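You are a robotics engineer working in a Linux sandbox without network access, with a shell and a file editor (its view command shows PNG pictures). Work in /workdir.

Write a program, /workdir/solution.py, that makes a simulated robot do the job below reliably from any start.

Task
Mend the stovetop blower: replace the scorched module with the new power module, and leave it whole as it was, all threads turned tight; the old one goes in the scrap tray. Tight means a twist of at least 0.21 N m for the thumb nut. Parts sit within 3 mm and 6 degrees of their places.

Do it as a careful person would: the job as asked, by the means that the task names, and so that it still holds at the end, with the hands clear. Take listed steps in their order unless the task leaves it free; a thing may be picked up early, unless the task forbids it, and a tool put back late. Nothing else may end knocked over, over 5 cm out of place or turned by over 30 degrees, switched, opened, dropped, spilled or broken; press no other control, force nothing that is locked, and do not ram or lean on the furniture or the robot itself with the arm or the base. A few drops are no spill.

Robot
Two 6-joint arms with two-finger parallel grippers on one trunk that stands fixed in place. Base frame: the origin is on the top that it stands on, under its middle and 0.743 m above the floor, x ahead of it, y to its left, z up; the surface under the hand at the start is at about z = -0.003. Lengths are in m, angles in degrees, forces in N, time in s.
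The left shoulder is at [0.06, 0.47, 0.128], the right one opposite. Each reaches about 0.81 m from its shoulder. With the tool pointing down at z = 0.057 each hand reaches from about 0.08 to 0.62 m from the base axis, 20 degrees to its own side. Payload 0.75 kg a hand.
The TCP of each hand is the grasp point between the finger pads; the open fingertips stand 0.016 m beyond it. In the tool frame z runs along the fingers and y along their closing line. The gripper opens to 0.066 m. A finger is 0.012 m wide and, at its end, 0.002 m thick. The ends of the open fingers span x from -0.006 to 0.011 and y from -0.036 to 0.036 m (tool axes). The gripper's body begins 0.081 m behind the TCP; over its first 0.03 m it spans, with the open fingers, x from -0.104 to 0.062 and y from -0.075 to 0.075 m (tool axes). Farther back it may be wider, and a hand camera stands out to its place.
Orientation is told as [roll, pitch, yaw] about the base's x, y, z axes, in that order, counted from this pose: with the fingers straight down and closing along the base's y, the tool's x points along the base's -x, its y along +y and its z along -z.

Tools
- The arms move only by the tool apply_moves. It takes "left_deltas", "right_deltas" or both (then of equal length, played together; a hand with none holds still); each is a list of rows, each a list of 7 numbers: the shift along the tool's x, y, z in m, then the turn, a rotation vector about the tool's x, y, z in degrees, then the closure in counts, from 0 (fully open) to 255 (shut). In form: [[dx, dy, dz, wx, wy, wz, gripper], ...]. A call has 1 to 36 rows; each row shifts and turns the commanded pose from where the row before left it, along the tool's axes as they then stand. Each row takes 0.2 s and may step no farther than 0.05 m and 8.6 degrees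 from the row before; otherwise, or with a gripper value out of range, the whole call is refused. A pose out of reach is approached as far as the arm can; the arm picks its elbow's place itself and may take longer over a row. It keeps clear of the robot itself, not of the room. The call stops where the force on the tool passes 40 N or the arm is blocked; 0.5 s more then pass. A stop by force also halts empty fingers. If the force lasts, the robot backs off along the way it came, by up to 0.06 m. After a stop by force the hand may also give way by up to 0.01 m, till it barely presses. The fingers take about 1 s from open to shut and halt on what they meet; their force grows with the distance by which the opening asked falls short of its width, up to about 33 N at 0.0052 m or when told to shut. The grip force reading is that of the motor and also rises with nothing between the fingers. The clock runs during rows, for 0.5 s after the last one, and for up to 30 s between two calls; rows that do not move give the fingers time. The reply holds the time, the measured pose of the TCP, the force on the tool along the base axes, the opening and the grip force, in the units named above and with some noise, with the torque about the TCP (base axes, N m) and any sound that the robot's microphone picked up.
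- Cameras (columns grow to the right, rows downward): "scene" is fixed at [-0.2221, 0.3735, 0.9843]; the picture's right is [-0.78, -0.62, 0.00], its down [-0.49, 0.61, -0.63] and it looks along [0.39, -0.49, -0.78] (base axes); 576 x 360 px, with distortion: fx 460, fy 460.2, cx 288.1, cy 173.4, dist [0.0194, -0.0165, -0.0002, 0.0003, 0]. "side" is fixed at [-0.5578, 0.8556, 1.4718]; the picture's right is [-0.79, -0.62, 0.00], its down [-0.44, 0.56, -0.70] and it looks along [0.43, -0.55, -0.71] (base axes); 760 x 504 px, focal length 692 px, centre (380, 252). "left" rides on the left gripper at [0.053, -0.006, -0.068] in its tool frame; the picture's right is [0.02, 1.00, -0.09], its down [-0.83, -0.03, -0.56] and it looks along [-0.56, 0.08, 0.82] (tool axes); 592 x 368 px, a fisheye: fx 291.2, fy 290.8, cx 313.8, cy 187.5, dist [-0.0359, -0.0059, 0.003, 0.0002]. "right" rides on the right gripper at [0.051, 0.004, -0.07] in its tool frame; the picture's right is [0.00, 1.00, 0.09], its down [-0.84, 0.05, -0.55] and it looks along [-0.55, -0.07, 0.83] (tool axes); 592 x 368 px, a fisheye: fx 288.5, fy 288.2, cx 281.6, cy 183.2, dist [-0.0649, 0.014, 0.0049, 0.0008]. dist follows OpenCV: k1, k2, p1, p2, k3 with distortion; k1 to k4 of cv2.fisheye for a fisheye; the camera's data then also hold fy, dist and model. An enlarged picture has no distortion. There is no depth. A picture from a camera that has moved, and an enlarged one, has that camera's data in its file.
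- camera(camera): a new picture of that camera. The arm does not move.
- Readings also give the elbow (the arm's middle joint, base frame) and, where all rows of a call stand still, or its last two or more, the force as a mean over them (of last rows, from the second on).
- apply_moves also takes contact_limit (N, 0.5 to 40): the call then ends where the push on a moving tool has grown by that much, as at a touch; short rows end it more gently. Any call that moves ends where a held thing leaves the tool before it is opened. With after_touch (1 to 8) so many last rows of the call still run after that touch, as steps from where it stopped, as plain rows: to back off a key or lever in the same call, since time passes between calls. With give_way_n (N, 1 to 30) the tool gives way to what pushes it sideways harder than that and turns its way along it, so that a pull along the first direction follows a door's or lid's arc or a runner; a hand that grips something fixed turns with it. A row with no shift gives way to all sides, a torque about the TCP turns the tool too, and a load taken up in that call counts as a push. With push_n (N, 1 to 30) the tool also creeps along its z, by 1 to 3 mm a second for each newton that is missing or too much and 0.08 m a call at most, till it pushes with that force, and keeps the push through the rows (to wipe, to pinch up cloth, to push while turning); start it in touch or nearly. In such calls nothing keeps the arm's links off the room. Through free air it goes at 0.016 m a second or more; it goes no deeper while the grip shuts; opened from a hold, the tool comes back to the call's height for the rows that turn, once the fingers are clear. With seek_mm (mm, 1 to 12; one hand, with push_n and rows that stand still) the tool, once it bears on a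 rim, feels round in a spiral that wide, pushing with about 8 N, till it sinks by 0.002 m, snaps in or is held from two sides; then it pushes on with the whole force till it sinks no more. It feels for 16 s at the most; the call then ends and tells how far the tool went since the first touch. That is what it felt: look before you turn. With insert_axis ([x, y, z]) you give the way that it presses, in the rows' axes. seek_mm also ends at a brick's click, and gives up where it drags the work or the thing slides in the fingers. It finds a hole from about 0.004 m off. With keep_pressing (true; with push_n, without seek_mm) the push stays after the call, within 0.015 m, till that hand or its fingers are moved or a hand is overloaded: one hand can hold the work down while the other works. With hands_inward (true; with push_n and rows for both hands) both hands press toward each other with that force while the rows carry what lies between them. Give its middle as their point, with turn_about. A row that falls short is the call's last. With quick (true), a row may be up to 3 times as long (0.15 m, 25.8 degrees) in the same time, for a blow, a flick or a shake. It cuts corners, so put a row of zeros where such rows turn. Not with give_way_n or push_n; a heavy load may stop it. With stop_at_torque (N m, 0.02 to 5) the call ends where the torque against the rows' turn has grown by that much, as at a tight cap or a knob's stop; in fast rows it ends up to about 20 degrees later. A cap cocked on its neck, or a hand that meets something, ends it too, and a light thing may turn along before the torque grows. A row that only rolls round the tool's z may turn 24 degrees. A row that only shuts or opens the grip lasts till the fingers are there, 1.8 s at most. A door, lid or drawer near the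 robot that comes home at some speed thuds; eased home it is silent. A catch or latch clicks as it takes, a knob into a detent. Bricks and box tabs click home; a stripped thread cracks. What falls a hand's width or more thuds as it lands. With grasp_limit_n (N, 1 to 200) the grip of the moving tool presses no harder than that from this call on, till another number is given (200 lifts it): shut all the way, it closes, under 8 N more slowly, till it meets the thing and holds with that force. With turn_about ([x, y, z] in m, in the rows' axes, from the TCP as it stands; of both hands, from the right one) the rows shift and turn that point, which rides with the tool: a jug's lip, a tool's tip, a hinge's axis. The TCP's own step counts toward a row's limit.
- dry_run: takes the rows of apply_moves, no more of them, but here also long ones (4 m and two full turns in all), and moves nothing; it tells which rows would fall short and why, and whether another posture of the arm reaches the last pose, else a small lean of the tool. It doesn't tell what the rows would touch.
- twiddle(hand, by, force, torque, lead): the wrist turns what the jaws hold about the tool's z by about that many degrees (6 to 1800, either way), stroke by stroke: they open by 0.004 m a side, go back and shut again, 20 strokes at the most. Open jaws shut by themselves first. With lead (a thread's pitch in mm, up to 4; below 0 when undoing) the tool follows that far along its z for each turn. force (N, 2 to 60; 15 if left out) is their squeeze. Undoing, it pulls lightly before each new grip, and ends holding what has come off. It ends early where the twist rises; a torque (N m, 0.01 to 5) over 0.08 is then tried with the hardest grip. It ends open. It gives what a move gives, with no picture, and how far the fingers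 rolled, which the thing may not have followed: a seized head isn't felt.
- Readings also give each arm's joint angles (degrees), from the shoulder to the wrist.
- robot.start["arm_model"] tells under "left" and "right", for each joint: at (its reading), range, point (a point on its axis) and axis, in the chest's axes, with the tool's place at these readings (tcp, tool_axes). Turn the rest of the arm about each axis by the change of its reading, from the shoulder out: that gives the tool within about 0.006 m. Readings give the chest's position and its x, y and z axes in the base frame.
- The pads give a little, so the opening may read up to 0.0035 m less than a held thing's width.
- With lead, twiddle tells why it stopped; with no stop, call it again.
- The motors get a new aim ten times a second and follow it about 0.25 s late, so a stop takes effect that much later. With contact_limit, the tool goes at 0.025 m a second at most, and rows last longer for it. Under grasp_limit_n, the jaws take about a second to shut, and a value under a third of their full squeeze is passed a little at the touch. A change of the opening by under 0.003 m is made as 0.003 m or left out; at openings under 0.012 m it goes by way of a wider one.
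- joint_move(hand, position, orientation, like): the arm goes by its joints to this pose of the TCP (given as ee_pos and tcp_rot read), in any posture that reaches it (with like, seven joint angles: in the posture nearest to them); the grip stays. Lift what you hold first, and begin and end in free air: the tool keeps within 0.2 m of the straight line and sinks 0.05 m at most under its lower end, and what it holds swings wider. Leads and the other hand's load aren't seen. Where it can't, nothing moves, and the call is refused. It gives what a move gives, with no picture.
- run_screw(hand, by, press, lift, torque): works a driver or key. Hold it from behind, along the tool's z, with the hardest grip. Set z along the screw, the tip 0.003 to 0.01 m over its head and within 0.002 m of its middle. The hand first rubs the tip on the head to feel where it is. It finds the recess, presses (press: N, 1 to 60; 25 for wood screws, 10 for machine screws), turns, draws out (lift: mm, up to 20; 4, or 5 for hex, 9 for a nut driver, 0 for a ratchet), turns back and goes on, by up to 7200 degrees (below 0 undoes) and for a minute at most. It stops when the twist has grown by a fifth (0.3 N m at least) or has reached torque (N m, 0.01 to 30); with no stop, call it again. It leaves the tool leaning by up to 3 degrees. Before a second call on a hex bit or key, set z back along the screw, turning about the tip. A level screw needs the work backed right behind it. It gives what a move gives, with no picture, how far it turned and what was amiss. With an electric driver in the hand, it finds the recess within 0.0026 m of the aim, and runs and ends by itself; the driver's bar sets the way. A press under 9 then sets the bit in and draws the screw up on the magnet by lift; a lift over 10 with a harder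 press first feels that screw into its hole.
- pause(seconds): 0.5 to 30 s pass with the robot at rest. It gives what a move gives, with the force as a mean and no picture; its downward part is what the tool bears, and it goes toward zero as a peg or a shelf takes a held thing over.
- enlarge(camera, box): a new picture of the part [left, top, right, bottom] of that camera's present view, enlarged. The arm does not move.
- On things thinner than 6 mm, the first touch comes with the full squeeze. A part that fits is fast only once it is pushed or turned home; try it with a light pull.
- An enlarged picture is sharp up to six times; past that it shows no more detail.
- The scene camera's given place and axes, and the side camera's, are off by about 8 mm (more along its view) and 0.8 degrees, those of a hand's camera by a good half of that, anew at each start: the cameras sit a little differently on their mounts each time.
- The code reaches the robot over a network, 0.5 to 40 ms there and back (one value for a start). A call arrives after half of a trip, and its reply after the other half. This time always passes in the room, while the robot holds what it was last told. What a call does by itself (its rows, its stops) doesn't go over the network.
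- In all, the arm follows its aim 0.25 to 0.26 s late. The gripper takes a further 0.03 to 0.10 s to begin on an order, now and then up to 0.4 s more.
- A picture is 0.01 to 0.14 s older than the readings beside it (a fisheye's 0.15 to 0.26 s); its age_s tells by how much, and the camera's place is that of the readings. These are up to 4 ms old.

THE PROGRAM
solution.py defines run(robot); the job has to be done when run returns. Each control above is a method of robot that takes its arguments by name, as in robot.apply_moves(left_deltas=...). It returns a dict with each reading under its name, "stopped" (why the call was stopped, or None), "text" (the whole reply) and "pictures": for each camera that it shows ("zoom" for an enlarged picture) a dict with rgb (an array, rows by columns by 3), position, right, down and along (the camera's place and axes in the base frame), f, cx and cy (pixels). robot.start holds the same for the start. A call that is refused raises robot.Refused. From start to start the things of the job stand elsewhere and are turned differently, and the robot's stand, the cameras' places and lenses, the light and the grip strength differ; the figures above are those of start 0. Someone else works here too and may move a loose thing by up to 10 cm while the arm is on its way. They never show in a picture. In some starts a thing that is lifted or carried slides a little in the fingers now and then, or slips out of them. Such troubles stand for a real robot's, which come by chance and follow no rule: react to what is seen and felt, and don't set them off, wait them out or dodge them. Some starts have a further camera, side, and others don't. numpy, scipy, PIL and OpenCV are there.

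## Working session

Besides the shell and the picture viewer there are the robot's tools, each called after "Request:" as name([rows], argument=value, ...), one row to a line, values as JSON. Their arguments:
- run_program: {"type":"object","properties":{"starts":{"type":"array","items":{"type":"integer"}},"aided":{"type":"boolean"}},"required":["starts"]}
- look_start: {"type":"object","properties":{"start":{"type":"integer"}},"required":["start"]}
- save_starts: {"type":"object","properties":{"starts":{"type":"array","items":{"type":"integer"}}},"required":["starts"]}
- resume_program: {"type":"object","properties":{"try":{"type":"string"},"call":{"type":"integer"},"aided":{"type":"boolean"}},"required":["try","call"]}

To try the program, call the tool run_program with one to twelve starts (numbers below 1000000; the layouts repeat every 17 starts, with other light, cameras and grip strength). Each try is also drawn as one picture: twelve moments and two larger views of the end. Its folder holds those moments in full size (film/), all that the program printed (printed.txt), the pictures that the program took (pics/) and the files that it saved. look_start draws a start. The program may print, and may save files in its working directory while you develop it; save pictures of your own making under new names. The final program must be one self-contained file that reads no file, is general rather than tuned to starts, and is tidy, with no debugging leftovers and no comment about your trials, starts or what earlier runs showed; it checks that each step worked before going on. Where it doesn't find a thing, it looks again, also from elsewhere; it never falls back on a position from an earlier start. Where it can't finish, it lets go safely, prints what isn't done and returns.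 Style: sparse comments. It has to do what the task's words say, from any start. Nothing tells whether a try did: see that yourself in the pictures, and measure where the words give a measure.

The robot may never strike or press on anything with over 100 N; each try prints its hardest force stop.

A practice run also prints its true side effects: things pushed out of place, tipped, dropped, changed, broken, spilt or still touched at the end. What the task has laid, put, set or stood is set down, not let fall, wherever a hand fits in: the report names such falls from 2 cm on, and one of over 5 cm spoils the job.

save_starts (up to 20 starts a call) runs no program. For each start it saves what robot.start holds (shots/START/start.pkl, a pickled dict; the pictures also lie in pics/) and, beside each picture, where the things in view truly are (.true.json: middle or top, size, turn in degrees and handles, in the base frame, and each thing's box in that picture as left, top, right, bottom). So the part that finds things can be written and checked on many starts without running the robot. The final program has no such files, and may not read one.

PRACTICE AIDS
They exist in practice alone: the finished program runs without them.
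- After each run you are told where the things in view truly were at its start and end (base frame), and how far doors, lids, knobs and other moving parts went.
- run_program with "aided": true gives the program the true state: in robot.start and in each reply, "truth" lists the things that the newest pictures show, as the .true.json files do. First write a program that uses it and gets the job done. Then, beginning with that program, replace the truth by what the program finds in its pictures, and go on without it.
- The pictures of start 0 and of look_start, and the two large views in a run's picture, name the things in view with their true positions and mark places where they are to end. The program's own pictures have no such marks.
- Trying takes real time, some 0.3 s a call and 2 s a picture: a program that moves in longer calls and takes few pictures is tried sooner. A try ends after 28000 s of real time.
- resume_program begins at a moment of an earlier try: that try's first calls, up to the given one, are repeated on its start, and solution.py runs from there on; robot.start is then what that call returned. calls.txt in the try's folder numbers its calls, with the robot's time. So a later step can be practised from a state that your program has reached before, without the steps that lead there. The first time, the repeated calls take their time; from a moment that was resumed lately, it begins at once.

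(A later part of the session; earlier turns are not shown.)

```bash
cd /workdir; cat dev/parts/4_arm.py dev/parts/5_bench.py dev/parts/6_survey.py
```

```text
# ---------------------------------------------------------------- arms

DOWN = turn(y=180)
OPEN = 0.066
SHOULDER_STIFFNESS, PRESS = 220, 9
SIGHT = np.array([-0.25, 0, 0.97])
UPPER_ARM, FOREARM, WRIST = np.array([0.05955, 0, 0.3]), 0.3, 0.1997
JOINT_LOW = np.array([-170, -95, 26, -120, 22, -170])
JOINT_HIGH = np.array([170, 66, 168, 120, 122, 170])
# base shift and tilt, joint offsets, camera shift and turn
ERROR_SPREAD = np.r_[[0.012] * 3, 0.3, 0.3, 2.5, 1, 1, 3, 2, 3, [0.006] * 3, [0.5] * 3]


def within_limits(path, slack=0):
    return all(((q > JOINT_LOW - slack) & (q < JOINT_HIGH + slack)).all() for q in path)


class Kinematics:
    """One arm's geometry in degrees, with the errors that the pictures reveal."""

    def __init__(self, side):
        self.side, self.sign = side, 1 if side == "left" else -1
        self.shoulder = np.array([0.06, 0.47 * self.sign, 0.1281])
        self.errors = np.zeros(len(ERROR_SPREAD))
        self.doubt = 8 * MM

    def elbow(self, q):
        return pose(self.shoulder) @ turn(z=q[0]) @ turn(y=q[1]) @ pose(UPPER_ARM) @ turn(y=q[2])

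    def forward(self, q):
        return self.elbow(q) @ shift(z=FOREARM) @ turn(z=q[3]) @ turn(y=q[4]) @ turn(z=q[5]) @ shift(z=WRIST)

    def backward(self, T):
        wrist = T[:3, 3] - T[:3, 2] * WRIST - self.shoulder
        upper, crook = length(UPPER_ARM), np.arctan2(UPPER_ARM[0], UPPER_ARM[2])
        bend = np.arccos(np.clip((wrist @ wrist - upper ** 2 - FOREARM ** 2) / (2 * upper * FOREARM), -1, 1))
        lift = np.arctan2(length(wrist[:2]), wrist[2]) - np.arctan2(FOREARM * np.sin(bend), upper + FOREARM * np.cos(bend))
        rest = (turn(z=heading(wrist)) @ turn(y=(lift + bend) / DEG)).T @ T
        return np.array([heading(wrist), (lift - crook) / DEG, (bend + crook) / DEG, heading(rest[:2, 2]),
                         np.arccos(np.clip(rest[2, 2], -1, 1)) / DEG, heading([-rest[2, 0], rest[2, 1]])])

    def footing(self, errors):
        return pose(self.shoulder + errors[:3]) @ turn(*errors[3:5]) @ pose(-self.shoulder)

    def tool(self, q, errors=None):
        errors = self.errors if errors is None else errors
        return self.footing(errors) @ self.forward(q + errors[5:11])

    def joints(self, T):
        return self.backward(inverse(self.footing(self.errors)) @ T) - self.errors[5:11]

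    def span(self, T):
        return length(T[:2, 3] - self.shoulder[:2])

    def reaches(self, *poses):
        return within_limits(map(self.joints, poses))


class Arm(Kinematics):
    """Drives one arm joint by joint, allowing for how far each joint trails its command."""

    def __init__(self, robot, side):
        super().__init__(side)
        self.robot, self.closure, self.squeeze = robot, 0, 200
        self.white, self.load = None, 0
        self.lag = np.array([[-0.1, -0.4, -0.4, -0.15, -0.3, -0.1], [0.1, 0.6, -0.05, 0.1, 0.3, 0.15]])
        self.read(robot.start)
        self.command, self.aim = self.forward(self.q), self.q
        self.lens = robot.start["pictures"][side]
        self.mount = inverse(self.command) @ camera_pose(self.lens)

    def read(self, reply):
        rotation = Rotation.from_euler("xyz", reply[self.side + "_tcp_rot"], degrees=True).as_matrix()
        self.q = self.backward(pose(reply[self.side + "_ee_pos"], rotation) @ DOWN)
        self.gap = reply[self.side + "_finger_gap"]
        self.twist = reply[self.side + "_moment"][2]

    def here(self):
        return self.tool(self.q)

    def jump(self, q):
        """A move by the joints, which also sets the commanded pose outright."""
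        T = self.forward(q)
        position = T[:3, 3].round(4)
        angles = Rotation.from_matrix((T @ DOWN)[:3, :3]).as_euler("xyz", degrees=True).round(1)
        like = np.insert(q * [-self.sign, 1, 1, -self.sign, 1, -self.sign], 2, 0)
        self.read(self.robot.joint_move(hand=self.side, position=position.tolist(), orientation=angles.tolist(),
                                        like=like.tolist()))
        self.command = pose(position, Rotation.from_euler("xyz", angles, degrees=True).as_matrix()) @ DOWN
        self.aim = self.backward(self.command)

    def row(self):
        step = offset(np.eye(4), inverse(self.command) @ self.forward(self.aim))
        step = np.r_[step[:3].round(4), step[3:].round(1)]
        self.command = self.command @ nudge(np.eye(4), step)
        return [*step.tolist(), self.closure]

    def lags(self, q):
        """How far each joint trails a rising and a falling command; weight adds to it."""
        upper, fore, hand = np.sin(np.cumsum(q[[1, 2, 4]] + [11, -11, 0]) * DEG) * [0.306, FOREARM, WRIST]
        elbow = fore + 0.35 * hand + self.load * (fore + hand)
        return self.lag + np.outer([1.4, 3], [0, elbow + (1.6 + self.load) * upper, elbow, 0, 0, 0])

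    def rows(self, path, start=None):
        last, rows = self.q if start is None else start, []
        for q in path:
            moving = abs(q - last) > 0.1
            self.aim = np.where(moving, q - np.where(q > last, *self.lags(q)), self.aim)
            last = np.where(moving, q, last)
            rows.append(self.row())
        return rows

    def rest(self, count=2):
        return [[0] * 6 + [self.closure]] * count

    def jaw_rows(self, gap, count=1):
        self.closure = int(np.clip(round(255 * (1 - gap / OPEN)), 0, 255))
        return self.rest(count)

    def play(self, rows, **limits):
        for first in range(0, len(rows), 36):
            batch = rows[first:first + 36]
            quick = any(length(row[:3]) > 0.049 or length(row[3:6]) > 8.5 for row in batch)
            reply = self.robot.apply_moves(**{self.side + "_deltas": batch}, grasp_limit_n=self.squeeze, quick=quick,
                                           **limits)
            self.read(reply)
            if reply["stopped"] or "out of reach" in reply["text"]:
                self.jump(self.q)
                reason = reply["stopped"] or "a pose was out of reach"
                raise Bump(reason) if "force" in reason or "blocked" in reason else Trouble(reason)

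    def jaws(self, gap, squeeze=None):
        self.squeeze = squeeze or self.squeeze
        self.play(self.jaw_rows(gap, 3))

    def follow(self, path, free=True):
        """Goes through these joint angles; in free air it learns the joints' lag from where they end."""
        drift = path[-1] - [self.q, *path][max(0, len(path) - 5)]
        self.play(self.rows(path) + self.rest())
        note("  moved", (self.q - path[-1]) * 10, (self.here() - self.tool(path[-1]))[:3, 3] * 1e3, drift, (self.q - self.aim) * 10)
        if free:
            news = np.clip(self.q - self.aim - self.lags(self.q), -0.6, 0.6) * [drift > 0.3, drift < -0.3]
            self.lag += 0.7 * news - 0.4 * news.clip(-0.2, 0.2)

    def line(self, start, goal, pace):
        step = offset(start, goal)
        count = int(max(2, np.ceil(length(step[:3]) / pace), np.ceil(length(step[3:]) / 5)))
        return [self.joints(nudge(start, step * k / count)) for k in range(count + 1)]

    def move(self, goal, pace=0.012, free=True):
        self.follow(self.line(self.here(), goal, pace)[1:], free)

    def dipped(self, carried, goal):
        """Joint angles that bring a frame in the hand to goal by the shoulder and the wrist alone."""
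        def miss(angles):
            return offset(self.tool(angles) @ carried, goal)[[0, 1, 2, 5]]

        q, used = self.q.copy(), [1, 3, 4, 5]
        for _ in range(4):
            slopes = np.array([miss(q) - miss(q + step) for step in 0.01 * np.eye(6)[used]]).T * 100
            q[used] += np.linalg.solve(slopes, miss(q))
        return q

    def trim(self, carried, goal, tolerance):
        """Small steps stick, so each wrist joint that is off draws back and runs up again."""
        for allowed in tolerance + np.array([0, 0, 0, 0.1, 0.2, 0.3, 0.5, 0.7, 1]) * MM:
            q = self.dipped(carried, goal)
            miss = abs(q - self.q) * DEG * [0, 0, 0, 0.22, 0.22, 0.05]
            if length(miss) < allowed:
                break
            wrong = miss > 0.55 * allowed
            self.follow([np.where(wrong, q - back, self.q) for back in (0.8, 0.8, 0.8, 0.4, 0, 0)])

    def give(self, force):
        """How far the command has to lie below what the hand touches for it to press that hard."""
        return force * self.span(self.here()) ** 2 / SHOULDER_STIFFNESS

    def nod(self, depth):
        return np.array([0, depth / self.span(self.here()) / DEG, 0, 0, 0, 0])

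    def align(self, carried, goal, height, tolerance, pace=0.008):
        """Brings a frame in the hand down to that height over goal, the last stretch by the shoulder alone."""
        self.move(self.tool(self.joints(goal @ inverse(carried)) - self.nod(height + 0.011)), pace)
        for above in (height + 5 * MM, height, height):
            if above > 0:
                self.trim(carried, goal, tolerance)
            depth = (self.here() @ carried - goal)[2, 3] - above
            if depth > 1.2 * MM:
                self.dip(depth)

    def dip(self, depth, free=True):
        self.follow([self.q + self.nod(depth * k / 3) for k in (1, 2, 3)], free)

    def touch_down(self, depth):
        """Goes down by about that depth, till something bears the load, then takes the pressure off."""
        floor, step = self.here()[2, 3] - depth, 5
        grain = MM * min(1, self.span(self.here()) / 0.4)
        for _ in range(10):
            start = self.here()[2, 3]
            self.dip(step * grain, free=False)
            gone, left = start - self.here()[2, 3], self.here()[2, 3] - floor
            note("touch", gone * 1e3, left * 1e3)
            if left < -3 * MM or gone < 2 * grain and (left < 1.5 * MM or step > 5):
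                break
            step = 9 if gone < 2 * grain else 5
        self.relax()

    def relax(self):
        self.aim = self.q - self.lags(self.q).mean(0)
        self.play([self.row()] + self.rest(1))

    def glance(self):
        picture = self.robot.camera(camera=self.side)["pictures"][self.side]
        if self.white is None:
            colours = np.asarray(picture["rgb"], "f4")[30:150].reshape(-1, 3) + 1
            bright = colours[colours.mean(1) >= np.median(colours.mean(1))]
            self.white = np.median(bright / bright.mean(1, keepdims=True), axis=0)
        return View(self, picture)

    def zoom(self, centre, radius):
        local = apply(inverse(self.here() @ nudge(self.mount, self.errors[11:])), centre)
        half = np.clip(np.arctan2(max(radius, 0.06), length(local)) * self.lens["f"], 40, 150)
        size = np.array(self.lens["rgb"].shape[1::-1])
        middle = np.clip(pixels(self.lens, local), half, size - [half, half + 60])
        box = np.r_[middle - half, middle + half].astype(int).tolist()
        return View(self, self.robot.enlarge(camera=self.side, box=box)["pictures"]["zoom"])

    def viewpoint(self, target, height, spin=0, outward=0, sideways=0):
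        """A tool pose at about that height from which target is seen clear of the fingers, or None."""
        for more in range(0, 60, 6):
            T = turn(z=heading(target - self.shoulder)) @ turn(sideways, -outward - more) @ turn(z=spin) @ DOWN
            sight = T[:3, :3] @ SIGHT
            T[:3, 3] = target + sight * (height + 0.065 - target[2]) / sight[2] - T[:3, :3] @ self.mount[:3, 3]
            if sight[2] < -0.5 and self.reaches(T):
                return T
        return None


# ---------------------------------------------------------------- the bench and the ways across it

AMPLE, REACH = 0.015, 0.53
JOINT_PACE = np.array([4, 3, 4, 6, 6, 12])
JOINT_LEVER = np.array([0.5, 0.5, 0.45, 0.25, 0.25, 0.12]) * DEG


class Thing:
    """A part, with its pose kept in the frame of the foot or the hand that carries it."""

    def __init__(self, name, kind, scale, colour=None, x=0):
        self.name, self.kind, self.colour = name, kind, colour
        self.shape = model(kind, scale)
        self.seat = seat(kind, scale, x) if kind in SEAT else None
        self.carrier = self.local = self.berth = None
        self.twist, self.lost = 0, False

    def here(self):
        return self.carrier.here() @ self.local if self.carrier else self.local

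    def place(self, T, carrier=None):
        self.carrier, self.local = carrier, inverse(carrier.here()) @ T if carrier else T

    def body(self):
        return self.shape.at(self.here())


class Bench:
    """All that is known of the work place."""

    def __init__(self, robot):
        self.arms = [Worker(robot, side, self) for side in ("left", "right")]
        self.arms[0].partner, self.arms[1].partner = self.arms[::-1]
        self.things, self.fixtures = [], []
        self.main = self.foot = self.tray = None
        self.table, self.scale, self.outlook = -0.005, 1.0, 0

    def arm_for(self, T):
        """The main arm if T is within its reach, else the nearer one."""
        return min(self.arms, key=lambda arm: 0 if arm is self.main and arm.span(T) < REACH else arm.span(T))

    def lookout(self, T):
        arm = self.arm_for(T)
        return arm.partner if arm.blinkered() else arm

    def add(self, *details, carrier=None, **more):
        thing = Thing(*details, self.scale, **more)
        if carrier:
            thing.carrier, thing.local = carrier, thing.seat
        self.things.append(thing)
        return thing

    def named(self, name):
        return next(thing for thing in self.things if thing.name == name)

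    def carried_by(self, carrier):
        return [thing for thing in self.things if thing.carrier is carrier]

    def bodies(self, skip=()):
        return self.fixtures + [thing.body() for thing in self.things if thing not in skip and thing.local is not None]


class Worker(Arm):
    """An arm that keeps clear of what stands on the bench."""

    def __init__(self, robot, side, bench):
        super().__init__(robot, side)
        self.bench, self.partner, self.away = bench, None, False
        self.home = shift(0.25, 0.4 * self.sign, 0.36) @ DOWN

    def blinkered(self):
        """Whether a big part in the hand takes up much of the camera's view."""
        return any(thing.shape.radius > 0.04 for thing in self.bench.carried_by(self))

    def limbs(self, q):
        return [PALM.at(self.tool(q)), SLEEVE.at(self.footing(self.errors) @ self.elbow(q + self.errors[5:11]))]

    def obstacles(self, skip=()):
        waiting = self.partner.limbs(self.partner.joints(self.partner.home))
        return self.bench.bodies([*skip, *self.bench.carried_by(self)]) + waiting

    def room(self, T, gap, obstacles, limit=AMPLE, slack=0):
        """The hand's clearance at a working pose and above it; the fingers may come closer than the rest."""
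        if not within_limits([self.joints(T)], slack):
            return -1
        limit = fingers(gap).at(raised(T, 4 * MM)).clearance(obstacles, limit - 4 * MM) + 4 * MM
        for limb in self.limbs(self.joints(T)):
            limit = limb.clearance(obstacles, min(limit, limb.low[2] - self.bench.table))
        hand = Shape.union([fingers(gap), PALM])
        for height in np.arange(0.03, 0.2, 0.03) if T[2, 3] < 0.06 else ():
            limit = hand.at(raised(T, height)).clearance(obstacles, limit) if limit > 0 else limit
        return limit

    def via(self, T, height=0, inward=0):
        """T lifted to that height, set more upright, and drawn toward home till the arm reaches it."""
        def drawn(step):
            return nudge(T, np.r_[step, 0, 0, heading(radial + step) - heading(radial)])

        rise, radial = max(0, height - T[2, 3]), T[:3, 3] - self.shoulder
        T = nudge(T, np.r_[0, 0, rise, np.cross(T[:3, 2], [0, 0, -1]) / DEG * min(1, rise / 0.25)])
        home = unit((self.home[:3, 3] - T[:3, 3]) * [1, 1, 0])
        return next(filter(self.reaches, (drawn(home * (inward + 0.01 * k)) for k in range(20))), T)

    def route(self, goal):
        """A clear way to goal in three legs of joint angles: up, across and down."""
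        def clearance(q):
            shapes = [moving.at(self.tool(q)), *self.limbs(q)]
            return min(shape.clearance(obstacles, min(0.05, shape.low[2] - self.bench.table)) for shape in shapes)

        def clear(a, b, margin):
            span, gone = length((b - a) * JOINT_LEVER), 0
            while gone < span:
                q = a + (b - a) * gone / span
                free = clearance(q)
                if free < min(margin, *(np.minimum(slack, 0.6 * slack) + 0.08 * length((q - ends) * JOINT_LEVER))):
                    return False
                gone += max(0.7 * free, 0.006)
            return True

        moving = Shape.union([fingers(self.gap)] + [thing.shape.at(thing.local) for thing in self.bench.carried_by(self)])
        obstacles = self.obstacles()
        choices = np.array([(12, 12, 12), (2, 12, 2), (2, 2, 2), (-3, 12, -3), (-3, 2, -3)]) * MM + 2 * self.doubt
        start, ends = self.tool(self.q.clip(JOINT_LOW - 1, JOINT_HIGH + 1)), np.array([self.q, self.joints(goal)])
        slack = np.array([clearance(q) - MM for q in ends])
        if not self.reaches(goal) or slack[1] < 0:
            raise NoWay("the hand doesn't fit where it has to go")
        for margins, inward, height in itertools.product(choices, (0, 0.06, 0.15), (0, 0.14, 0.2, 0.25, 0.3, 0.34, 0.39)):
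            up, over = self.via(start, height, inward), self.via(goal, height, inward)
            legs = [self.line(start, up, 0.06), [self.joints(up), self.joints(over)], self.line(over, goal, 0.06)]
            smooth = all(abs(np.diff(legs[k], axis=0)).max() < 40 and within_limits(legs[k], 3.8) for k in (0, 2))
            if smooth and all(clear(a, b, margins[k]) for k in (1, 0, 2) for a, b in zip(legs[k], legs[k][1:])):
                return legs
        raise NoWay("there is no clear way for the arm")

    def spread(self, gap):
        """Sets the jaws, after rising clear if there is no room for that."""
        if gap > self.gap + 2 * MM and fingers(gap).at(self.here()).clearance(self.obstacles(), AMPLE) < 8 * MM:
            self.travel(self.via(self.tool(self.q.clip(JOINT_LOW + 2, JOINT_HIGH - 2)), 0.3))
        self.jaws(gap)

    def go_home(self):
        if self.away:
            self.travel(self.home)
            self.away = False

    def travel(self, goal):
        self.partner.go_home()
        self.away, path = True, [self.q]
        for leg in self.route(goal):
            rows = (abs(np.diff(leg, axis=0)) / JOINT_PACE).max() * (len(leg) - 1)
            if rows > 0.03:
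                shares = (1 - np.cos(np.linspace(0, np.pi, int(rows) + 4)[1:])) / 2
                path += list(np.transpose([np.interp(shares, np.linspace(0, 1, len(leg)), j) for j in np.transpose(leg)]))
        self.follow(path)

    def overlook(self, target, height, spin=0, outward=0, sideways=0):
        """Takes the camera to where it sees target; tells whether there is such a place."""
        obstacles, margin = self.obstacles(), 0.015 + 3 * self.doubt
        for higher in (0, 0.03, 0.06, 0.1, 0.15, 0.2):
            T = self.viewpoint(target, height + higher, spin, outward, sideways)
            if T is not None and self.room(T, OPEN, obstacles, 2 * margin) > margin:
                with contextlib.suppress(NoWay):
                    self.travel(T)
                    if self.gap < OPEN / 2 and not self.bench.carried_by(self):
                        self.jaws(OPEN)
                    return True
        return False
# ---------------------------------------------------------------- finding things

def blower_head(scale):
    nuts = [model("nut", scale).at(seat("nut", scale, x)) for x in (-STUD_X, STUD_X)]
    return Shape.union([model("bracket", scale).at(seat("bracket", scale)), *nuts])


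def spot_nuts(view):
    found = view.match(model("nut", 1), [shift(*view.camera()[:2, 3], 0.14)], 0.2, colour="brass", keep=8)
    return [(score, T[:3, 3] + [0, 0, 0.015]) for score, T in found if score > 0.08]


def spot_blower(view):
    """Seeks two brass nuts a stud spacing apart, with the propeller beside them."""
    head, eye, results = blower_head(1), view.camera()[:3, 3], []
    blades = apply(seat("bracket", 1), [solid.mean(0) * MM for solid in propeller()])
    for (_, a), (_, b) in itertools.permutations(spot_nuts(view), 2):
        if 0.08 < length(a - b) < 0.125:
            middle = eye + ((a + b) / 2 - eye) * 2 * STUD_X * MM / length(a - b)
            guess = pose(middle) @ turn(z=heading(a - b)) @ shift(z=-0.159)
            for score, T in view.match(head, [guess], 0.006, keep=1):
                colours = sample(view.image, pixels(view.lens, apply(inverse(view.camera()) @ T, blades))[None])
                results.append((score * tint("brass", colours).mean(), pose([*(a + b)[:2] / 2, -0.005], T[:3, :3])))
    return best_of(results)


def spot_leaflet(views, table, covers):
    """The rough pose of the leaflet's front edge, from the printed, tinted patch ahead."""
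    total = count = 0
    for view in views:
        image, grid = view.plan(shift(0.25, 0, table), 360, 0.002)
        level = np.log(cv2.medianBlur(image, 3) + 15)
        busy = (cv2.morphologyEx(level.mean(-1), cv2.MORPH_GRADIENT, np.ones((5, 5))) * 2 - 0.3).clip(0, 1)
        warm = level[..., 0] - level[..., 1:].mean(-1)
        paper, grid = cv2.blur(busy + (warm * 10).clip(-1, 1) * (abs(warm) < 0.3), (5, 5))[::5, ::5], grid[::5, ::5]
        shown = view.shows(grid.reshape(-1, 3), covers).reshape(paper.shape)
        shown &= (abs(grid[..., 0] - 0.37) < 0.18) & (abs(grid[..., 1]) < 0.56)
        total, count = total + paper * shown, count + shown
    paper = total / np.maximum(count, 1)
    paper = ((paper - np.percentile(paper[count > 0], 30) - 0.25).clip(-0.25, 0.3) * (count > 0)).astype("f4")
    y, x = np.mgrid[-35:36, -35:36]
    results = []
    for yaw in range(-45, 46, 3):
        depth, width, _ = apply(turn(z=-yaw), np.stack([x, y, 0 * x], -1)).transpose(2, 0, 1)
        inside = np.clip(depth + 0.5, 0, 1) * np.clip(21 + 0.15 * depth - abs(width), 0, 1)
        stencil = ((inside - 0.3) * (abs(depth - 4) < 10) * (abs(width) < 28)).astype("f4")
        _, top, _, (column, row) = cv2.minMaxLoc(cv2.filter2D(paper, -1, stencil, borderType=cv2.BORDER_CONSTANT))
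        results.append((top, pose(grid[row, column]) @ turn(z=yaw)))
    return best_of(results)[1]


def fit_leaflet(views, table, covers):
    """The wedge round the leaflet: a close one if its outline is found, else a generous one."""
    def placed(values):
        return rough @ shift(*values[:2]) @ turn(z=values[2]) @ np.diag([1 + values[3]] * 3 + [1])

    def sighting(view):
        camera = inverse(view.camera())
        return view, view.edges(LEAFLET, rough, covers), lambda values: camera @ placed(values)

    rough, results = spot_leaflet(views, table, covers), []
    sightings = [seen for seen in map(sighting, views) if len(seen[1]) > 20]
    starts = itertools.product((-0.005, 0.01, 0.025), (-0.02, 0, 0.02), (-2, 2), (-0.05, 0, 0.05))
    for start in starts if len(sightings) > 2 else ():
        T = placed(adjust(sightings, [0.05, 0.05, 10, 0.05], (9, 6, 4, 3, 3), start))
        results.append((np.mean([view.agreement(LEAFLET, T, covers) for view, _, _ in sightings]), T))
    score, T = best_of(results)
    note("leaflet", score, rough[:2, 3] * 1e3)
    return easel(5).at(T) if score > 0.56 else easel(20).at(rough)


def calibrate(arm, views, T, scale, known=False):
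    """Fits the arm's errors to views of the whole blower; gives the blower's pose and scale."""
    nut, head = model("nut", scale), blower_head(scale)
    seats = [seat("nut", scale, x) for x in (-STUD_X, STUD_X)]
    stack = [model(kind, scale).at(seat(kind, scale)) for kind in ("foot", "module", "copper", "sink", "bracket")]
    body, crown = Shape.union(stack), [0, 0, 15 * scale * MM]
    spread = np.r_[ERROR_SPREAD, np.array([0.03, 0.03, 0.006, 10, 0.05]) * (0.001 if known else 1), MM, MM]

    def blower(values):
        return nudge(T, [*values[17:20], 0, 0, values[20]]) @ np.diag([1 + values[21]] * 3 + [1])

    def placed(values, k=None):
        return blower(values) if k is None else blower(values) @ raised(seats[k], values[22 + k])

    def seen(view, k=None):
        return lambda values: inverse(view.camera(values)) @ placed(values, k)

    def misses(values):
        return np.array([pixels(view.lens, apply(relative(values), point)) - place
                         for view, relative, point, place in marks])

    marks = []
    for view in views:
        guesses = [raised(T @ turn(z=yaw), z) for yaw in (-7, 0, 7) for z in np.linspace(-0.04, 0.04, 7)]
        for _, rough in view.match(head, guesses, 0.055, keep=1):
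            covers = [stack[-1].at(rough)]
            for k in (0, 1):
                score, N = best_of([refine(view, nut, N, [0.003, 0.003, 0.008, 1, 1, 0.01], covers)
                                    for _, N in view.match(nut, [rough @ seats[k]], 0.01, covers, keep=1)])
                if score > 0.45:
                    marks.append((view, seen(view, k), crown, pixels(view.lens, apply(inverse(view.camera()) @ N, crown))))
    if len(marks) < len(views):
        raise Trouble("the blower isn't seen clearly")
    values = np.zeros(len(spread))
    for softness in (200, 20, 5, 2, 2):
        trust = 1 / np.hypot(1, length(misses(values)) / softness)[:, None]
        values = spread * least_squares(lambda u: np.r_[(misses(u * spread) * trust).ravel(), u], values / spread).x
    note("marks", length(misses(values)).round(1))
    arm.errors, arm.doubt = values[:17], 2 * MM
    nuts = [nut.at(placed(values, k)) for k in (0, 1)]
    sightings = [(view, view.edges(body, placed(values), nuts), seen(view)) for view in views]
    sightings += [(view, view.edges(nut, placed(values, k), [body.at(placed(values))]), seen(view, k))
                  for view in views for k in (0, 1)]
    values = adjust(sightings, spread, (6, 5, 4, 3, 3, 3), values)
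    note("calibrated", np.median(length(misses(values))).round(2), (values / spread).round(1))
    arm.errors = values[:17]
    return nudge(T, [*values[17:20], 0, 0, values[20]]), scale * (1 + values[21])
```

```bash
cd /workdir; tail -60 runs/041_start23/log.txt | cut -c1-160; ls runs/041_start23 runs/041_start23/dbg | head -80; cat dev/resume.txt dev/nsteps.txt; cat dev/debug.py
```

```text
574   moved [0.1 -0.4 0.1 0.2 1.2 -2.9] [-0.2 0.5 0.3] [2.6 3.4 6.2 0.7 -5.3 -43.1] [-1.2 3.2 -1.1 -0.2 1.8 -0.2]
575 confirm power module 0.48 [370.1 105.8 -5.3]
576   moved [0.2 -0.4 2.4 1.1 -1.4 -1.0] [0.1 0.7 -0.9] [0.2 -0.6 0.9 -0.0 -0.4 0.3] [-0.6 21.4 1.3 0.6 -0.4 -0.6]
577 confirm power module 0.52 [369.5 97.2 -6.3]
577 grip power module -1000.00
577 grip power module -1000.00
577 grip power module -1000.00
577 grip power module -1000.00
577 grip power module -1000.00
577 grip power module -1000.00
577 shove power module -23.54 [-40.0 69.3 0.0] left 0
577 shove power module -4.67 [-40.0 69.3 0.0] left 9
577 grip power module -1000.00
577 grip power module -1000.00
577 grip power module -1000.00
577 grip power module -1000.00
577 grip power module -1000.00
577 grip power module -1000.00
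577 shove power module -23.54 [-40.0 69.3 0.0] left 0
577 shove power module -4.67 [-40.0 69.3 0.0] left 9
577 grip power module -1000.00
577 grip power module -1000.00
577 grip power module -1000.00
577 grip power module -1000.00
577 grip power module -1000.00
577 grip power module -1000.00
577 shove power module -23.54 [-40.0 69.3 0.0] left 0
577 shove power module -4.67 [-40.0 69.3 0.0] left 9
577 grip power module -1000.00
577 grip power module -1000.00
577 grip power module -1000.00
577 grip power module -1000.00
577 grip power module -1000.00
577 grip power module -1000.00
577 shove power module -23.54 [-40.0 69.3 0.0] left 0
577 shove power module -4.67 [-40.0 69.3 0.0] left 9
577 grip power module -1000.00
577 grip power module -1000.00
577 grip power module -1000.00
577 grip power module -1000.00
577 grip power module -1000.00
577 grip power module -1000.00
577 shove power module -23.54 [-40.0 69.3 0.0] left 0
577 shove power module -4.67 [-40.0 69.3 0.0] left 9
577 grip power module -1000.00
577 grip power module -1000.00
577 grip power module -1000.00
577 grip power module -1000.00
577 grip power module -1000.00
577 grip power module -1000.00
577 shove power module -23.54 [-40.0 69.3 0.0] left 0
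577 shove power module -4.67 [-40.0 69.3 0.0] left 9
578 grip power module -1000.00
578 AGAIN the hand can't get at the power module
579   moved [-0.1 -1.0 0.7 -1.1 0.6 -0.6] [-0.7 0.1 0.4] [0.0 0.6 -6.4 0.0 5.8 0.0] [-1.0 2.5 8.8 0.8 -1.4 -1.4]
579 ===== unload  1580 1440
579 ===== unload  1580 1440
579 ===== stand_back  1580 1440
580   moved [1.4 0.7 -1.7 -0.5 2.9 0.7] [-0.4 0.5 0.5] [6.0 -9.3 5.3 -0.1 3.9 -7.8] [0.1 11.3 -2.4 -0.0 0.8 2.2]
580 ===== stand_back  1585 1442
runs/041_start23:
calls.txt
dbg
film
film.png
log.txt
pics
printed.txt
solution.py

runs/041_start23/dbg:
0264_step.pkl
0266_confirm.jpg
0266_confirm.pkl
0275_confirm.jpg
0275_confirm.pkl
0277_confirm.jpg
0277_confirm.pkl
0280_confirm.jpg
0280_confirm.pkl
0282_confirm.jpg
0282_confirm.pkl
0284_confirm.jpg
0284_confirm.pkl
0286_confirm.jpg
0286_confirm.pkl
0286_step.pkl
0289_look.jpg
0289_look.pkl
0297_look.jpg
0297_look.pkl
0299_look.jpg
0299_look.pkl
0306_look.jpg
0306_look.pkl
0306_step.pkl
0309_look.jpg
0309_look.pkl
0325_look.jpg
0325_look.pkl
0327_look.jpg
0327_look.pkl
0334_look.jpg
0334_look.pkl
0334_step.pkl
0337_confirm.jpg
0337_confirm.pkl
0341_look.jpg
0341_look.pkl
0355_look.jpg
0355_look.pkl
0357_look.jpg
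0357_look.pkl
0365_look.jpg
0365_look.pkl
0367_confirm.jpg
0367_confirm.pkl
0367_step.pkl
0370_look.jpg
0370_look.pkl
0380_confirm.jpg
0380_confirm.pkl
0383_confirm.jpg
0383_confirm.pkl
0386_confirm.jpg
0386_confirm.pkl
0389_confirm.jpg
0389_confirm.pkl
0392_confirm.jpg
0392_confirm.pkl
0394_confirm.jpg
0394_confirm.pkl
0416_scan.pkl
0418_confirm.jpg
0418_confirm.pkl
0420_confirm.jpg
0420_confirm.pkl
0423_confirm.jpg
0423_confirm.pkl
0426_confirm.jpg
/workdir/runs/039_start23/dbg/0264_confirm.pkl
8

# ---- practice harness
import pickle,os,time,traceback,copy,json
np.set_printoptions(suppress=True,linewidth=200,precision=1)
class Rec:
    def __init__(s,r,n): s.r=r;s.n=n;s.start=r.start;s.Refused=r.Refused;s.clock=0
    def __getattr__(s,k):
        def f(**kw):
            s.n+=1;x=getattr(s.r,k)(**kw);s.clock=x.get('clock',s.clock);s.last=x
            ex=[l for l in x['text'].split('\n') if k in('apply_moves','joint_move') and not l.startswith(('clock','left_','right_','chest','left joints','right joints','stops so far','head pan'))]
            if ex or x['stopped']: note('!!',x['stopped'],ex)
            return x
        return f
LOG=open('log.txt','w');REC=None;JOB=None;os.makedirs('dbg',exist_ok=True)
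def dump(name,extra=None):
    JOB.mishaps=None
    for a in JOB.bench.arms: a.robot=None
    try:
        with open(name,'wb') as f: P(f).dump((JOB,extra))
    finally:
        JOB.mishaps=(Trouble,REC.Refused,ValueError,IndexError,cv2.error)
        for a in JOB.bench.arms: a.robot=REC
class P(pickle.Pickler):
    def persistent_id(s,o):
        if (isinstance(o,type) or type(o).__name__=='function') and globals().get(o.__name__) is o: return o.__name__
        if isinstance(o,Shape) and hasattr(o,'key'): return o.key
class U(pickle.Unpickler):
    def persistent_load(s,k): return globals()[k] if isinstance(k,str) else model(*k)
_model=model
def model(*a):
    m=_model(*a);m.key=a;return m
def _vs(v):
    d=dict(v.__dict__);d.pop('image');d['lens']={k:x for k,x in dict(v.lens).items()};return d
def _vl(v,d):
    v.__dict__.update(d)
View.__getstate__=_vs
def _as(a):
    d=dict(a.__dict__);d['lens']=dict(a.lens,rgb=np.zeros((368,592,0)));return d
Arm.__getstate__=_as
def note(*a,show=None):
    f=lambda x:'%.2f'%x if isinstance(x,(float,np.floating)) else '['+' '.join('%.1f'%v for v in x.ravel())+']' if isinstance(x,np.ndarray) else str(x)
    print(REC.n,*map(f,a),file=LOG,flush=True)
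    if show:
        v,shape,covers,T=show;im=(255*(v.image/255).clip(0,1)**0.75).astype('u1')
        if T is not None:
          for u in pixels(v.lens,apply(inverse(v.camera())@T,v.edges(shape,T,covers)[:,:3])): cv2.circle(im,tuple((u*16).round().astype(int).tolist()),12,(0,255,0),-1,cv2.LINE_AA,4)
        cv2.putText(im,' '.join([str(REC.n),*map(f,a[:3])]),(5,22),0,.7,(255,255,0),2);k=f'dbg/{REC.n:04d}_{a[0]}'
        cv2.imwrite(k+'.jpg',im[...,::-1]);dump(k+'.pkl',(v,a[1],T))
_cal=calibrate
def calibrate(arm,views,*a):
    dump(f'dbg/{REC.n:04d}_calib.pkl',(views,a));return _cal(arm,views,*a)
_scan=scan
def scan(*a):
    V=_scan(*a);dump(f'dbg/{REC.n:04d}_scan.pkl',V);return V
_perform=Job.perform
def perform(s,action,subject):
    dump(f'dbg/{REC.n:04d}_step.pkl');note('=====',action.__name__,getattr(subject,'name',''),int(REC.clock),int(time.time()-T0));return _perform(s,action,subject)
Job.perform=perform
_note=note
def note(*a,**k):
    _note(*a,**k)
    if a[0]=='AGAIN' and not isinstance(a[1],Trouble): _note(traceback.format_exc())
T0=time.time()
def run(robot):
    global REC,JOB
    R=os.environ.get('RES') or (open('/workdir/dev/resume.txt').read().strip() if robot.start['clock']>0.5 else '')
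    REC=Rec(robot,int(R.split('/')[-1].split('_')[0]) if R else 0)
    if R:
        JOB=U(open(R,'rb')).load()[0]
        for a in JOB.bench.arms: a.robot=REC
    else: JOB=Job(REC)
    try: JOB.work();print(REC.n,'calls',int(time.time()-T0),'s')
    except Exception as e:
        note(traceback.format_exc());print('CRASHED at',REC.n,repr(e))
```

```bash
cd /workdir; rm -rf runs/041_start23/pics; cat dev/off.py; grep -h "confirm power module" runs/041_start23/log.txt; ls runs/*/dbg/*confirm.pkl | wc -l; ls runs/*/dbg/*.pkl | cut -d/ -f2 | uniq -c; echo; grep -H "confirm power module" runs/035*/log.txt runs/039*/log.txt runs/036*/log.txt | awk '{print $1,$5}' | sed 's/runs.//;s/.log.txt//' | tr '\n' ';'
```

```text
import glob,pickle,sys,time
from PIL import Image
for f in sorted(glob.glob('/workdir/dev/parts/*.py')): exec(compile(open(f).read(),f,'exec'))
np.set_printoptions(suppress=True,linewidth=200)
def load(run):
    d=sorted(glob.glob('/workdir/runs/'+run))[-1];P=pickle.load(open(d+'/pics.pkl','rb'));A={k:Kinematics(k) for k in('left','right')};V=[];T={}
    for k,a in A.items():
        s=[p['rgb'][:150].reshape(-1,3) for p in P if p['cam']==k and p['tag']=='survey']
        a.white=np.ones(3,'f4')
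        if s: s=np.vstack(s).astype('f4');s=s[s.mean(1)>np.median(s.mean(1))];a.white=np.median(s/s.mean(1)[:,None],0)
    for p in P:
        for t in p['truth'] or []: T[t['name']]=t
        if p['cam'] in A:
            a=A[p['cam']];a.q=np.degrees(p['q']);a.gap=p['gap'];v=View(a,p);v.tag=p['tag'];v.truth={t['name']:t for t in p['truth'] or []};V.append(v)
    return A,V,T
def tpose(t,z=None): return shift(*t['centre'][:2],t['foot_top_z'][0] if z is None else z)@turn(z=t['yaw'])
def paint(v,items,k=1.0,flip=False):
    im=cv2.resize((255*(v.image/255).clip(0,1)**0.75).astype('u1'),None,fx=k,fy=k,interpolation=cv2.INTER_CUBIC if k>1 else cv2.INTER_AREA)
    for P,col in items:
        for u in (pixels(v.lens,apply(inverse(v.camera()),P))+.5)*k-.5:
            if abs(u).max()<1e4: cv2.circle(im,tuple((u*16).round().astype(int).tolist()),12,col,-1,cv2.LINE_AA,4)
    return im[::-1,::-1] if flip else im
def tile(ims,cols,out='/workdir/pics/m.png'):
    h=max(i.shape[0] for i in ims);w=max(i.shape[1] for i in ims);rows=(len(ims)+cols-1)//cols
    m=np.zeros((h*rows,w*min(cols,len(ims)),3),'uint8')
    for k,i in enumerate(ims): m[h*(k//cols):h*(k//cols)+i.shape[0],w*(k%cols):w*(k%cols)+i.shape[1]]=i if i.ndim==3 else i[...,None]
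    Image.fromarray(m).save(out)
RUNS=[d.split('/')[-1] for d in sorted(glob.glob('/workdir/runs/023_*'))]
def note(*a): pass
def note(*a,**k): pass
class U(pickle.Unpickler):
    def persistent_load(s,k): return globals().get(k,k) if isinstance(k,str) else cmodel(*k)
def _img(v):
    image=np.asarray(v.lens["rgb"],"f4")/v.arm.white;v.image=cv2.GaussianBlur(image*np.float32(130/max(np.percentile(image,80),15)),(0,0),0.8);return v
def dbg(run,pat):
    "yields (name, job, extra) with views restored"
    for d in sorted(glob.glob('/workdir/runs/'+run)):
      for f in sorted(glob.glob(d+'/dbg/'+pat+'*.pkl')):
        J,x=U(open(f,'rb')).load()
        for v in (x or ()):
            for w in (v if isinstance(v,list) else [v]):
                if isinstance(w,View): _img(w)
        yield d.split('start')[-1]+':'+f.split('/')[-1][:-4],J,x
import functools
cmodel=functools.lru_cache(None)(lambda *k:model(*k))
380 confirm power module 0.23 [-16.4 26.1 -5.3]
383 confirm power module 0.00 [-67.2 44.5 -5.4]
386 confirm power module 0.82 [59.2 61.4 -5.7]
389 confirm power module 0.39 [41.2 55.6 13.5]
392 confirm power module 0.17 [54.1 59.6 13.7]
394 confirm power module 0.18 [-35.7 19.9 33.1]
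418 confirm power module 0.21 [347.6 88.8 -5.9]
420 confirm power module 0.51 [374.1 173.3 -7.4]
423 confirm power module 0.00 [186.6 -465.3 -5.4]
426 confirm power module 0.47 [366.9 74.8 -6.6]
429 confirm power module 0.00 [186.6 -446.3 -5.4]
432 confirm power module 0.44 [256.6 66.9 -5.6]
435 confirm power module 0.24 [145.0 -341.0 40.3]
438 confirm power module 0.29 [360.0 89.6 33.6]
440 confirm power module 0.28 [52.0 63.9 15.3]
443 confirm power module 0.06 [20.7 45.0 14.2]
447 confirm power module 0.00 [10.9 445.7 14.2]
449 confirm power module 0.00 [10.9 447.7 14.2]
458 confirm power module 0.00 [6.3 24.1 -5.4]
461 confirm power module 0.10 [-64.3 42.6 -4.8]
463 confirm power module 0.09 [-62.7 45.1 -5.6]
466 confirm power module 0.00 [-55.6 35.6 14.2]
468 confirm power module 0.00 [-47.6 27.6 14.2]
470 confirm power module 0.00 [11.3 24.1 14.2]
495 confirm power module 0.50 [373.7 129.7 -5.3]
497 confirm power module 0.59 [373.0 119.2 -5.4]
506 confirm power module 0.71 [283.3 66.6 -7.3]
510 confirm power module 0.10 [242.9 58.3 73.7]
518 confirm power module 0.23 [293.0 107.9 -5.3]
520 confirm power module 0.45 [298.8 68.7 -5.1]
522 confirm power module 0.00 [383.4 131.4 -5.4]
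524 confirm power module 0.27 [358.9 76.5 15.2]
526 confirm power module 0.34 [370.4 128.8 14.1]
528 confirm power module 0.24 [355.7 19.8 14.0]
552 confirm power module 0.61 [376.8 131.8 -2.8]
561 confirm power module 0.49 [279.0 76.0 -5.6]
563 confirm power module 0.56 [277.8 75.5 -5.2]
567 confirm power module 0.34 [241.1 16.5 71.3]
575 confirm power module 0.48 [370.1 105.8 -5.3]
577 confirm power module 0.52 [369.5 97.2 -6.3]
180
     14 036_start36
     12 036_start39
     16 036_start41
     11 036_start43
     11 036_start45
     13 036_start47
     11 036_start48
     12 036_start49
     24 039_start20
     63 039_start23
     11 039_start25
     71 039_start29
     72 041_start23

035_start136:71 0.81;035_start137:71 0.78;035_start138:71 0.82;035_start139:71 0.76;035_start140:71 0.74;035_start141:67 0.78;035_start142:71 0.88;035_start143:70 0.78;035_start144:71 0.80;035_start145:74 0.78;035_start146:75 0.84;035_start146:391 0.82;035_start147:74 0.65;039_start19:71 0.81;039_start20:71 0.75;039_start23:71 0.82;039_start23:361 0.00;039_start23:364 0.21;039_start23:367 0.00;039_start23:369 0.00;039_start23:371 0.00;039_start23:373 0.00;039_start23:398 0.56;039_start23:407 0.37;039_start23:409 0.26;039_start23:411 0.00;039_start23:413 0.59;039_start23:423 0.25;039_start23:425 0.47;039_start23:427 0.00;039_start23:429 0.58;039_start23:440 0.00;039_start23:442 0.00;039_start23:444 0.00;039_start23:446 0.34;039_start23:448 0.44;039_start23:450 0.42;039_start23:474 0.04;039_start23:476 0.43;039_start23:479 0.00;039_start23:481 0.58;039_start23:483 0.00;039_start23:486 0.42;039_start23:489 0.00;039_start23:492 0.37;039_start23:495 0.00;039_start23:498 0.47;039_start23:500 0.02;039_start23:502 0.16;039_start23:514 0.00;039_start23:516 0.00;039_start23:518 0.20;039_start23:520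 0.56;039_start23:529 0.00;039_start23:531 0.00;039_start23:533 0.57;039_start23:537 0.30;039_start23:545 0.47;039_start23:547 0.53;039_start24:70 0.83;039_start25:71 0.80;039_start26:71 0.77;039_start27:75 0.86;039_start27:384 0.68;039_start29:71 0.75;039_start30:69 0.67;039_start31:67 0.71;039_start32:74 0.80;039_start33:71 0.78;036_start34:71 0.79;036_start35:71 0.76;036_start36:74 0.78;036_start38:71 0.79;036_start39:67 0.84;036_start41:69 0.83;036_start43:71 0.79;036_start43:398 0.81;036_start45:74 0.67;036_start46:74 0.78;036_start46:387 0.70;036_start47:69 0.66;036_start47:400 0.36;036_start47:402 0.00;036_start47:404 0.00;036_start47:407 0.58;036_start47:419 0.15;036_start47:421 0.23;036_start47:423 0.06;036_start47:425 0.35;036_start47:427 0.56;036_start48:67 0.71;036_start48:394 0.00;036_start48:396 0.00;036_start48:398 0.00;036_start48:400 0.00;036_start48:402 0.00;036_start48:404 0.23;036_start48:428 0.00;036_start48:430 0.00;036_start48:432 0.00;036_start48:434 0.00;036_start48:436 0.20;036_start48:438 0.15;036_start48:440 0.00;036_start48:442 0.00;036_start48:444 0.00;036_start48:446 0.00;036_start48:448 0.00;036_start48:450 0.00;036_start48:463 0.00;036_start48:465 0.00;036_start48:467 0.00;036_start48:469 0.00;036_start48:471 0.00;036_start48:473 0.00;036_start48:497 0.00;036_start48:499 0.00;036_start48:501 0.00;036_start48:503 0.12;036_start48:505 0.00;036_start48:507 0.12;036_start48:509 0.00;036_start48:511 0.00;036_start48:513 0.00;036_start48:515 0.00;036_start48:518 0.12;036_start48:521 0.06;036_start48:534 0.00;036_start48:536 0.00;036_start48:538 0.00;036_start48:540 0.00;036_start48:542 0.00;036_start48:544 0.00;036_start48:568 0.00;036_start48:570 0.00;036_start48:572 0.00;036_start48:574 0.00;036_start48:576 0.05;036_start48:578 0.06;036_start48:580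 0.10;036_start48:582 0.05;036_start48:584 0.20;036_start48:586 0.00;036_start48:589 0.25;036_start48:592 0.00;036_start48:605 0.00;036_start48:607 0.00;036_start48:609 0.00;036_start48:611 0.00;036_start48:613 0.00;036_start48:615 0.00;036_start48:639 0.00;036_start48:641 0.00;036_start48:643 0.00;036_start48:645 0.00;036_start48:647 0.22;036_start48:649 0.22;036_start48:651 0.00;036_start48:653 0.09;036_start48:655 0.07;036_start48:657 0.00;036_start48:659 0.13;036_start48:661 0.00;036_start48:674 0.00;036_start48:676 0.00;036_start48:678 0.00;036_start48:680 0.00;036_start48:682 0.00;036_start48:684 0.00;036_start48:708 0.00;036_start48:710 0.00;036_start48:712 0.00;036_start48:714 0.00;036_start48:716 0.16;036_start48:718 0.15;036_start48:720 0.13;036_start48:723 0.24;036_start48:726 0.00;036_start48:728 0.05;036_start48:731 0.11;036_start48:734 0.00;036_start48:747 0.00;036_start48:749 0.00;036_start48:751 0.00;036_start48:753 0.00;036_start48:755 0.00;036_start48:757 0.00;036_start48:781 0.00;036_start48:783 0.00;036_start48:785 0.00;036_start48:787 0.00;036_start48:789 0.00;036_start48:791 0.00;036_start48:793 0.00;036_start48:795 0.00;036_start48:797 0.00;036_start48:799 0.00;036_start48:801 0.27;036_start48:804 0.18;036_start48:817 0.00;036_start48:819 0.00;036_start48:821 0.00;036_start48:823 0.00;036_start48:825 0.00;036_start48:827 0.00;036_start48:851 0.00;036_start48:853 0.00;036_start48:855 0.00;036_start48:857 0.00;036_start48:859 0.17;036_start48:861 0.02;036_start48:863 0.00;036_start48:865 0.00;036_start48:867 0.00;036_start48:869 0.00;036_start48:871 0.00;036_start48:873 0.00;036_start49:77 0.82;
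```

```bash
cd /workdir; cat sh_; python3 - <<'E'
import cv2,glob,numpy as np
fs=['041_start23/dbg/0386','041_start23/dbg/0497','041_start23/dbg/0506','041_start23/dbg/0552','041_start23/dbg/0563','041_start23/dbg/0577','039_start23/dbg/0398','039_start23/dbg/0413','039_start23/dbg/0429','039_start23/dbg/0481','039_start23/dbg/0071','039_start30/dbg/0069']
ims=[]
for f in fs:
    im=cv2.imread('runs/'+f+'_confirm.jpg')
    ims.append(cv2.resize(im,(360,360)) if im is not None else np.zeros((360,360,3),'u1'))
cv2.imwrite('pics/m.png',np.vstack([np.hstack(ims[k:k+4]) for k in (0,4,8)]))
E
```

```text
#!/usr/bin/env python3
# sh_ COLS SCALE RUN:glob ...
import sys,glob
sys.path.insert(0,'/workdir');from mont import mont
F=[]
for a in sys.argv[3:]:
    r,g=a.split(':');d=sorted(glob.glob('/workdir/runs/'+(r if '_' in r else '*_start'+r)))[-1]
    for x in g.split(','): F+=sorted(glob.glob(d+'/dbg/'+('%04d'%int(x) if x.isdigit() else x)+'*.jpg'))
mont(F,'/workdir/pics/m.png',int(sys.argv[1]),float(sys.argv[2]));print(len(F))
```

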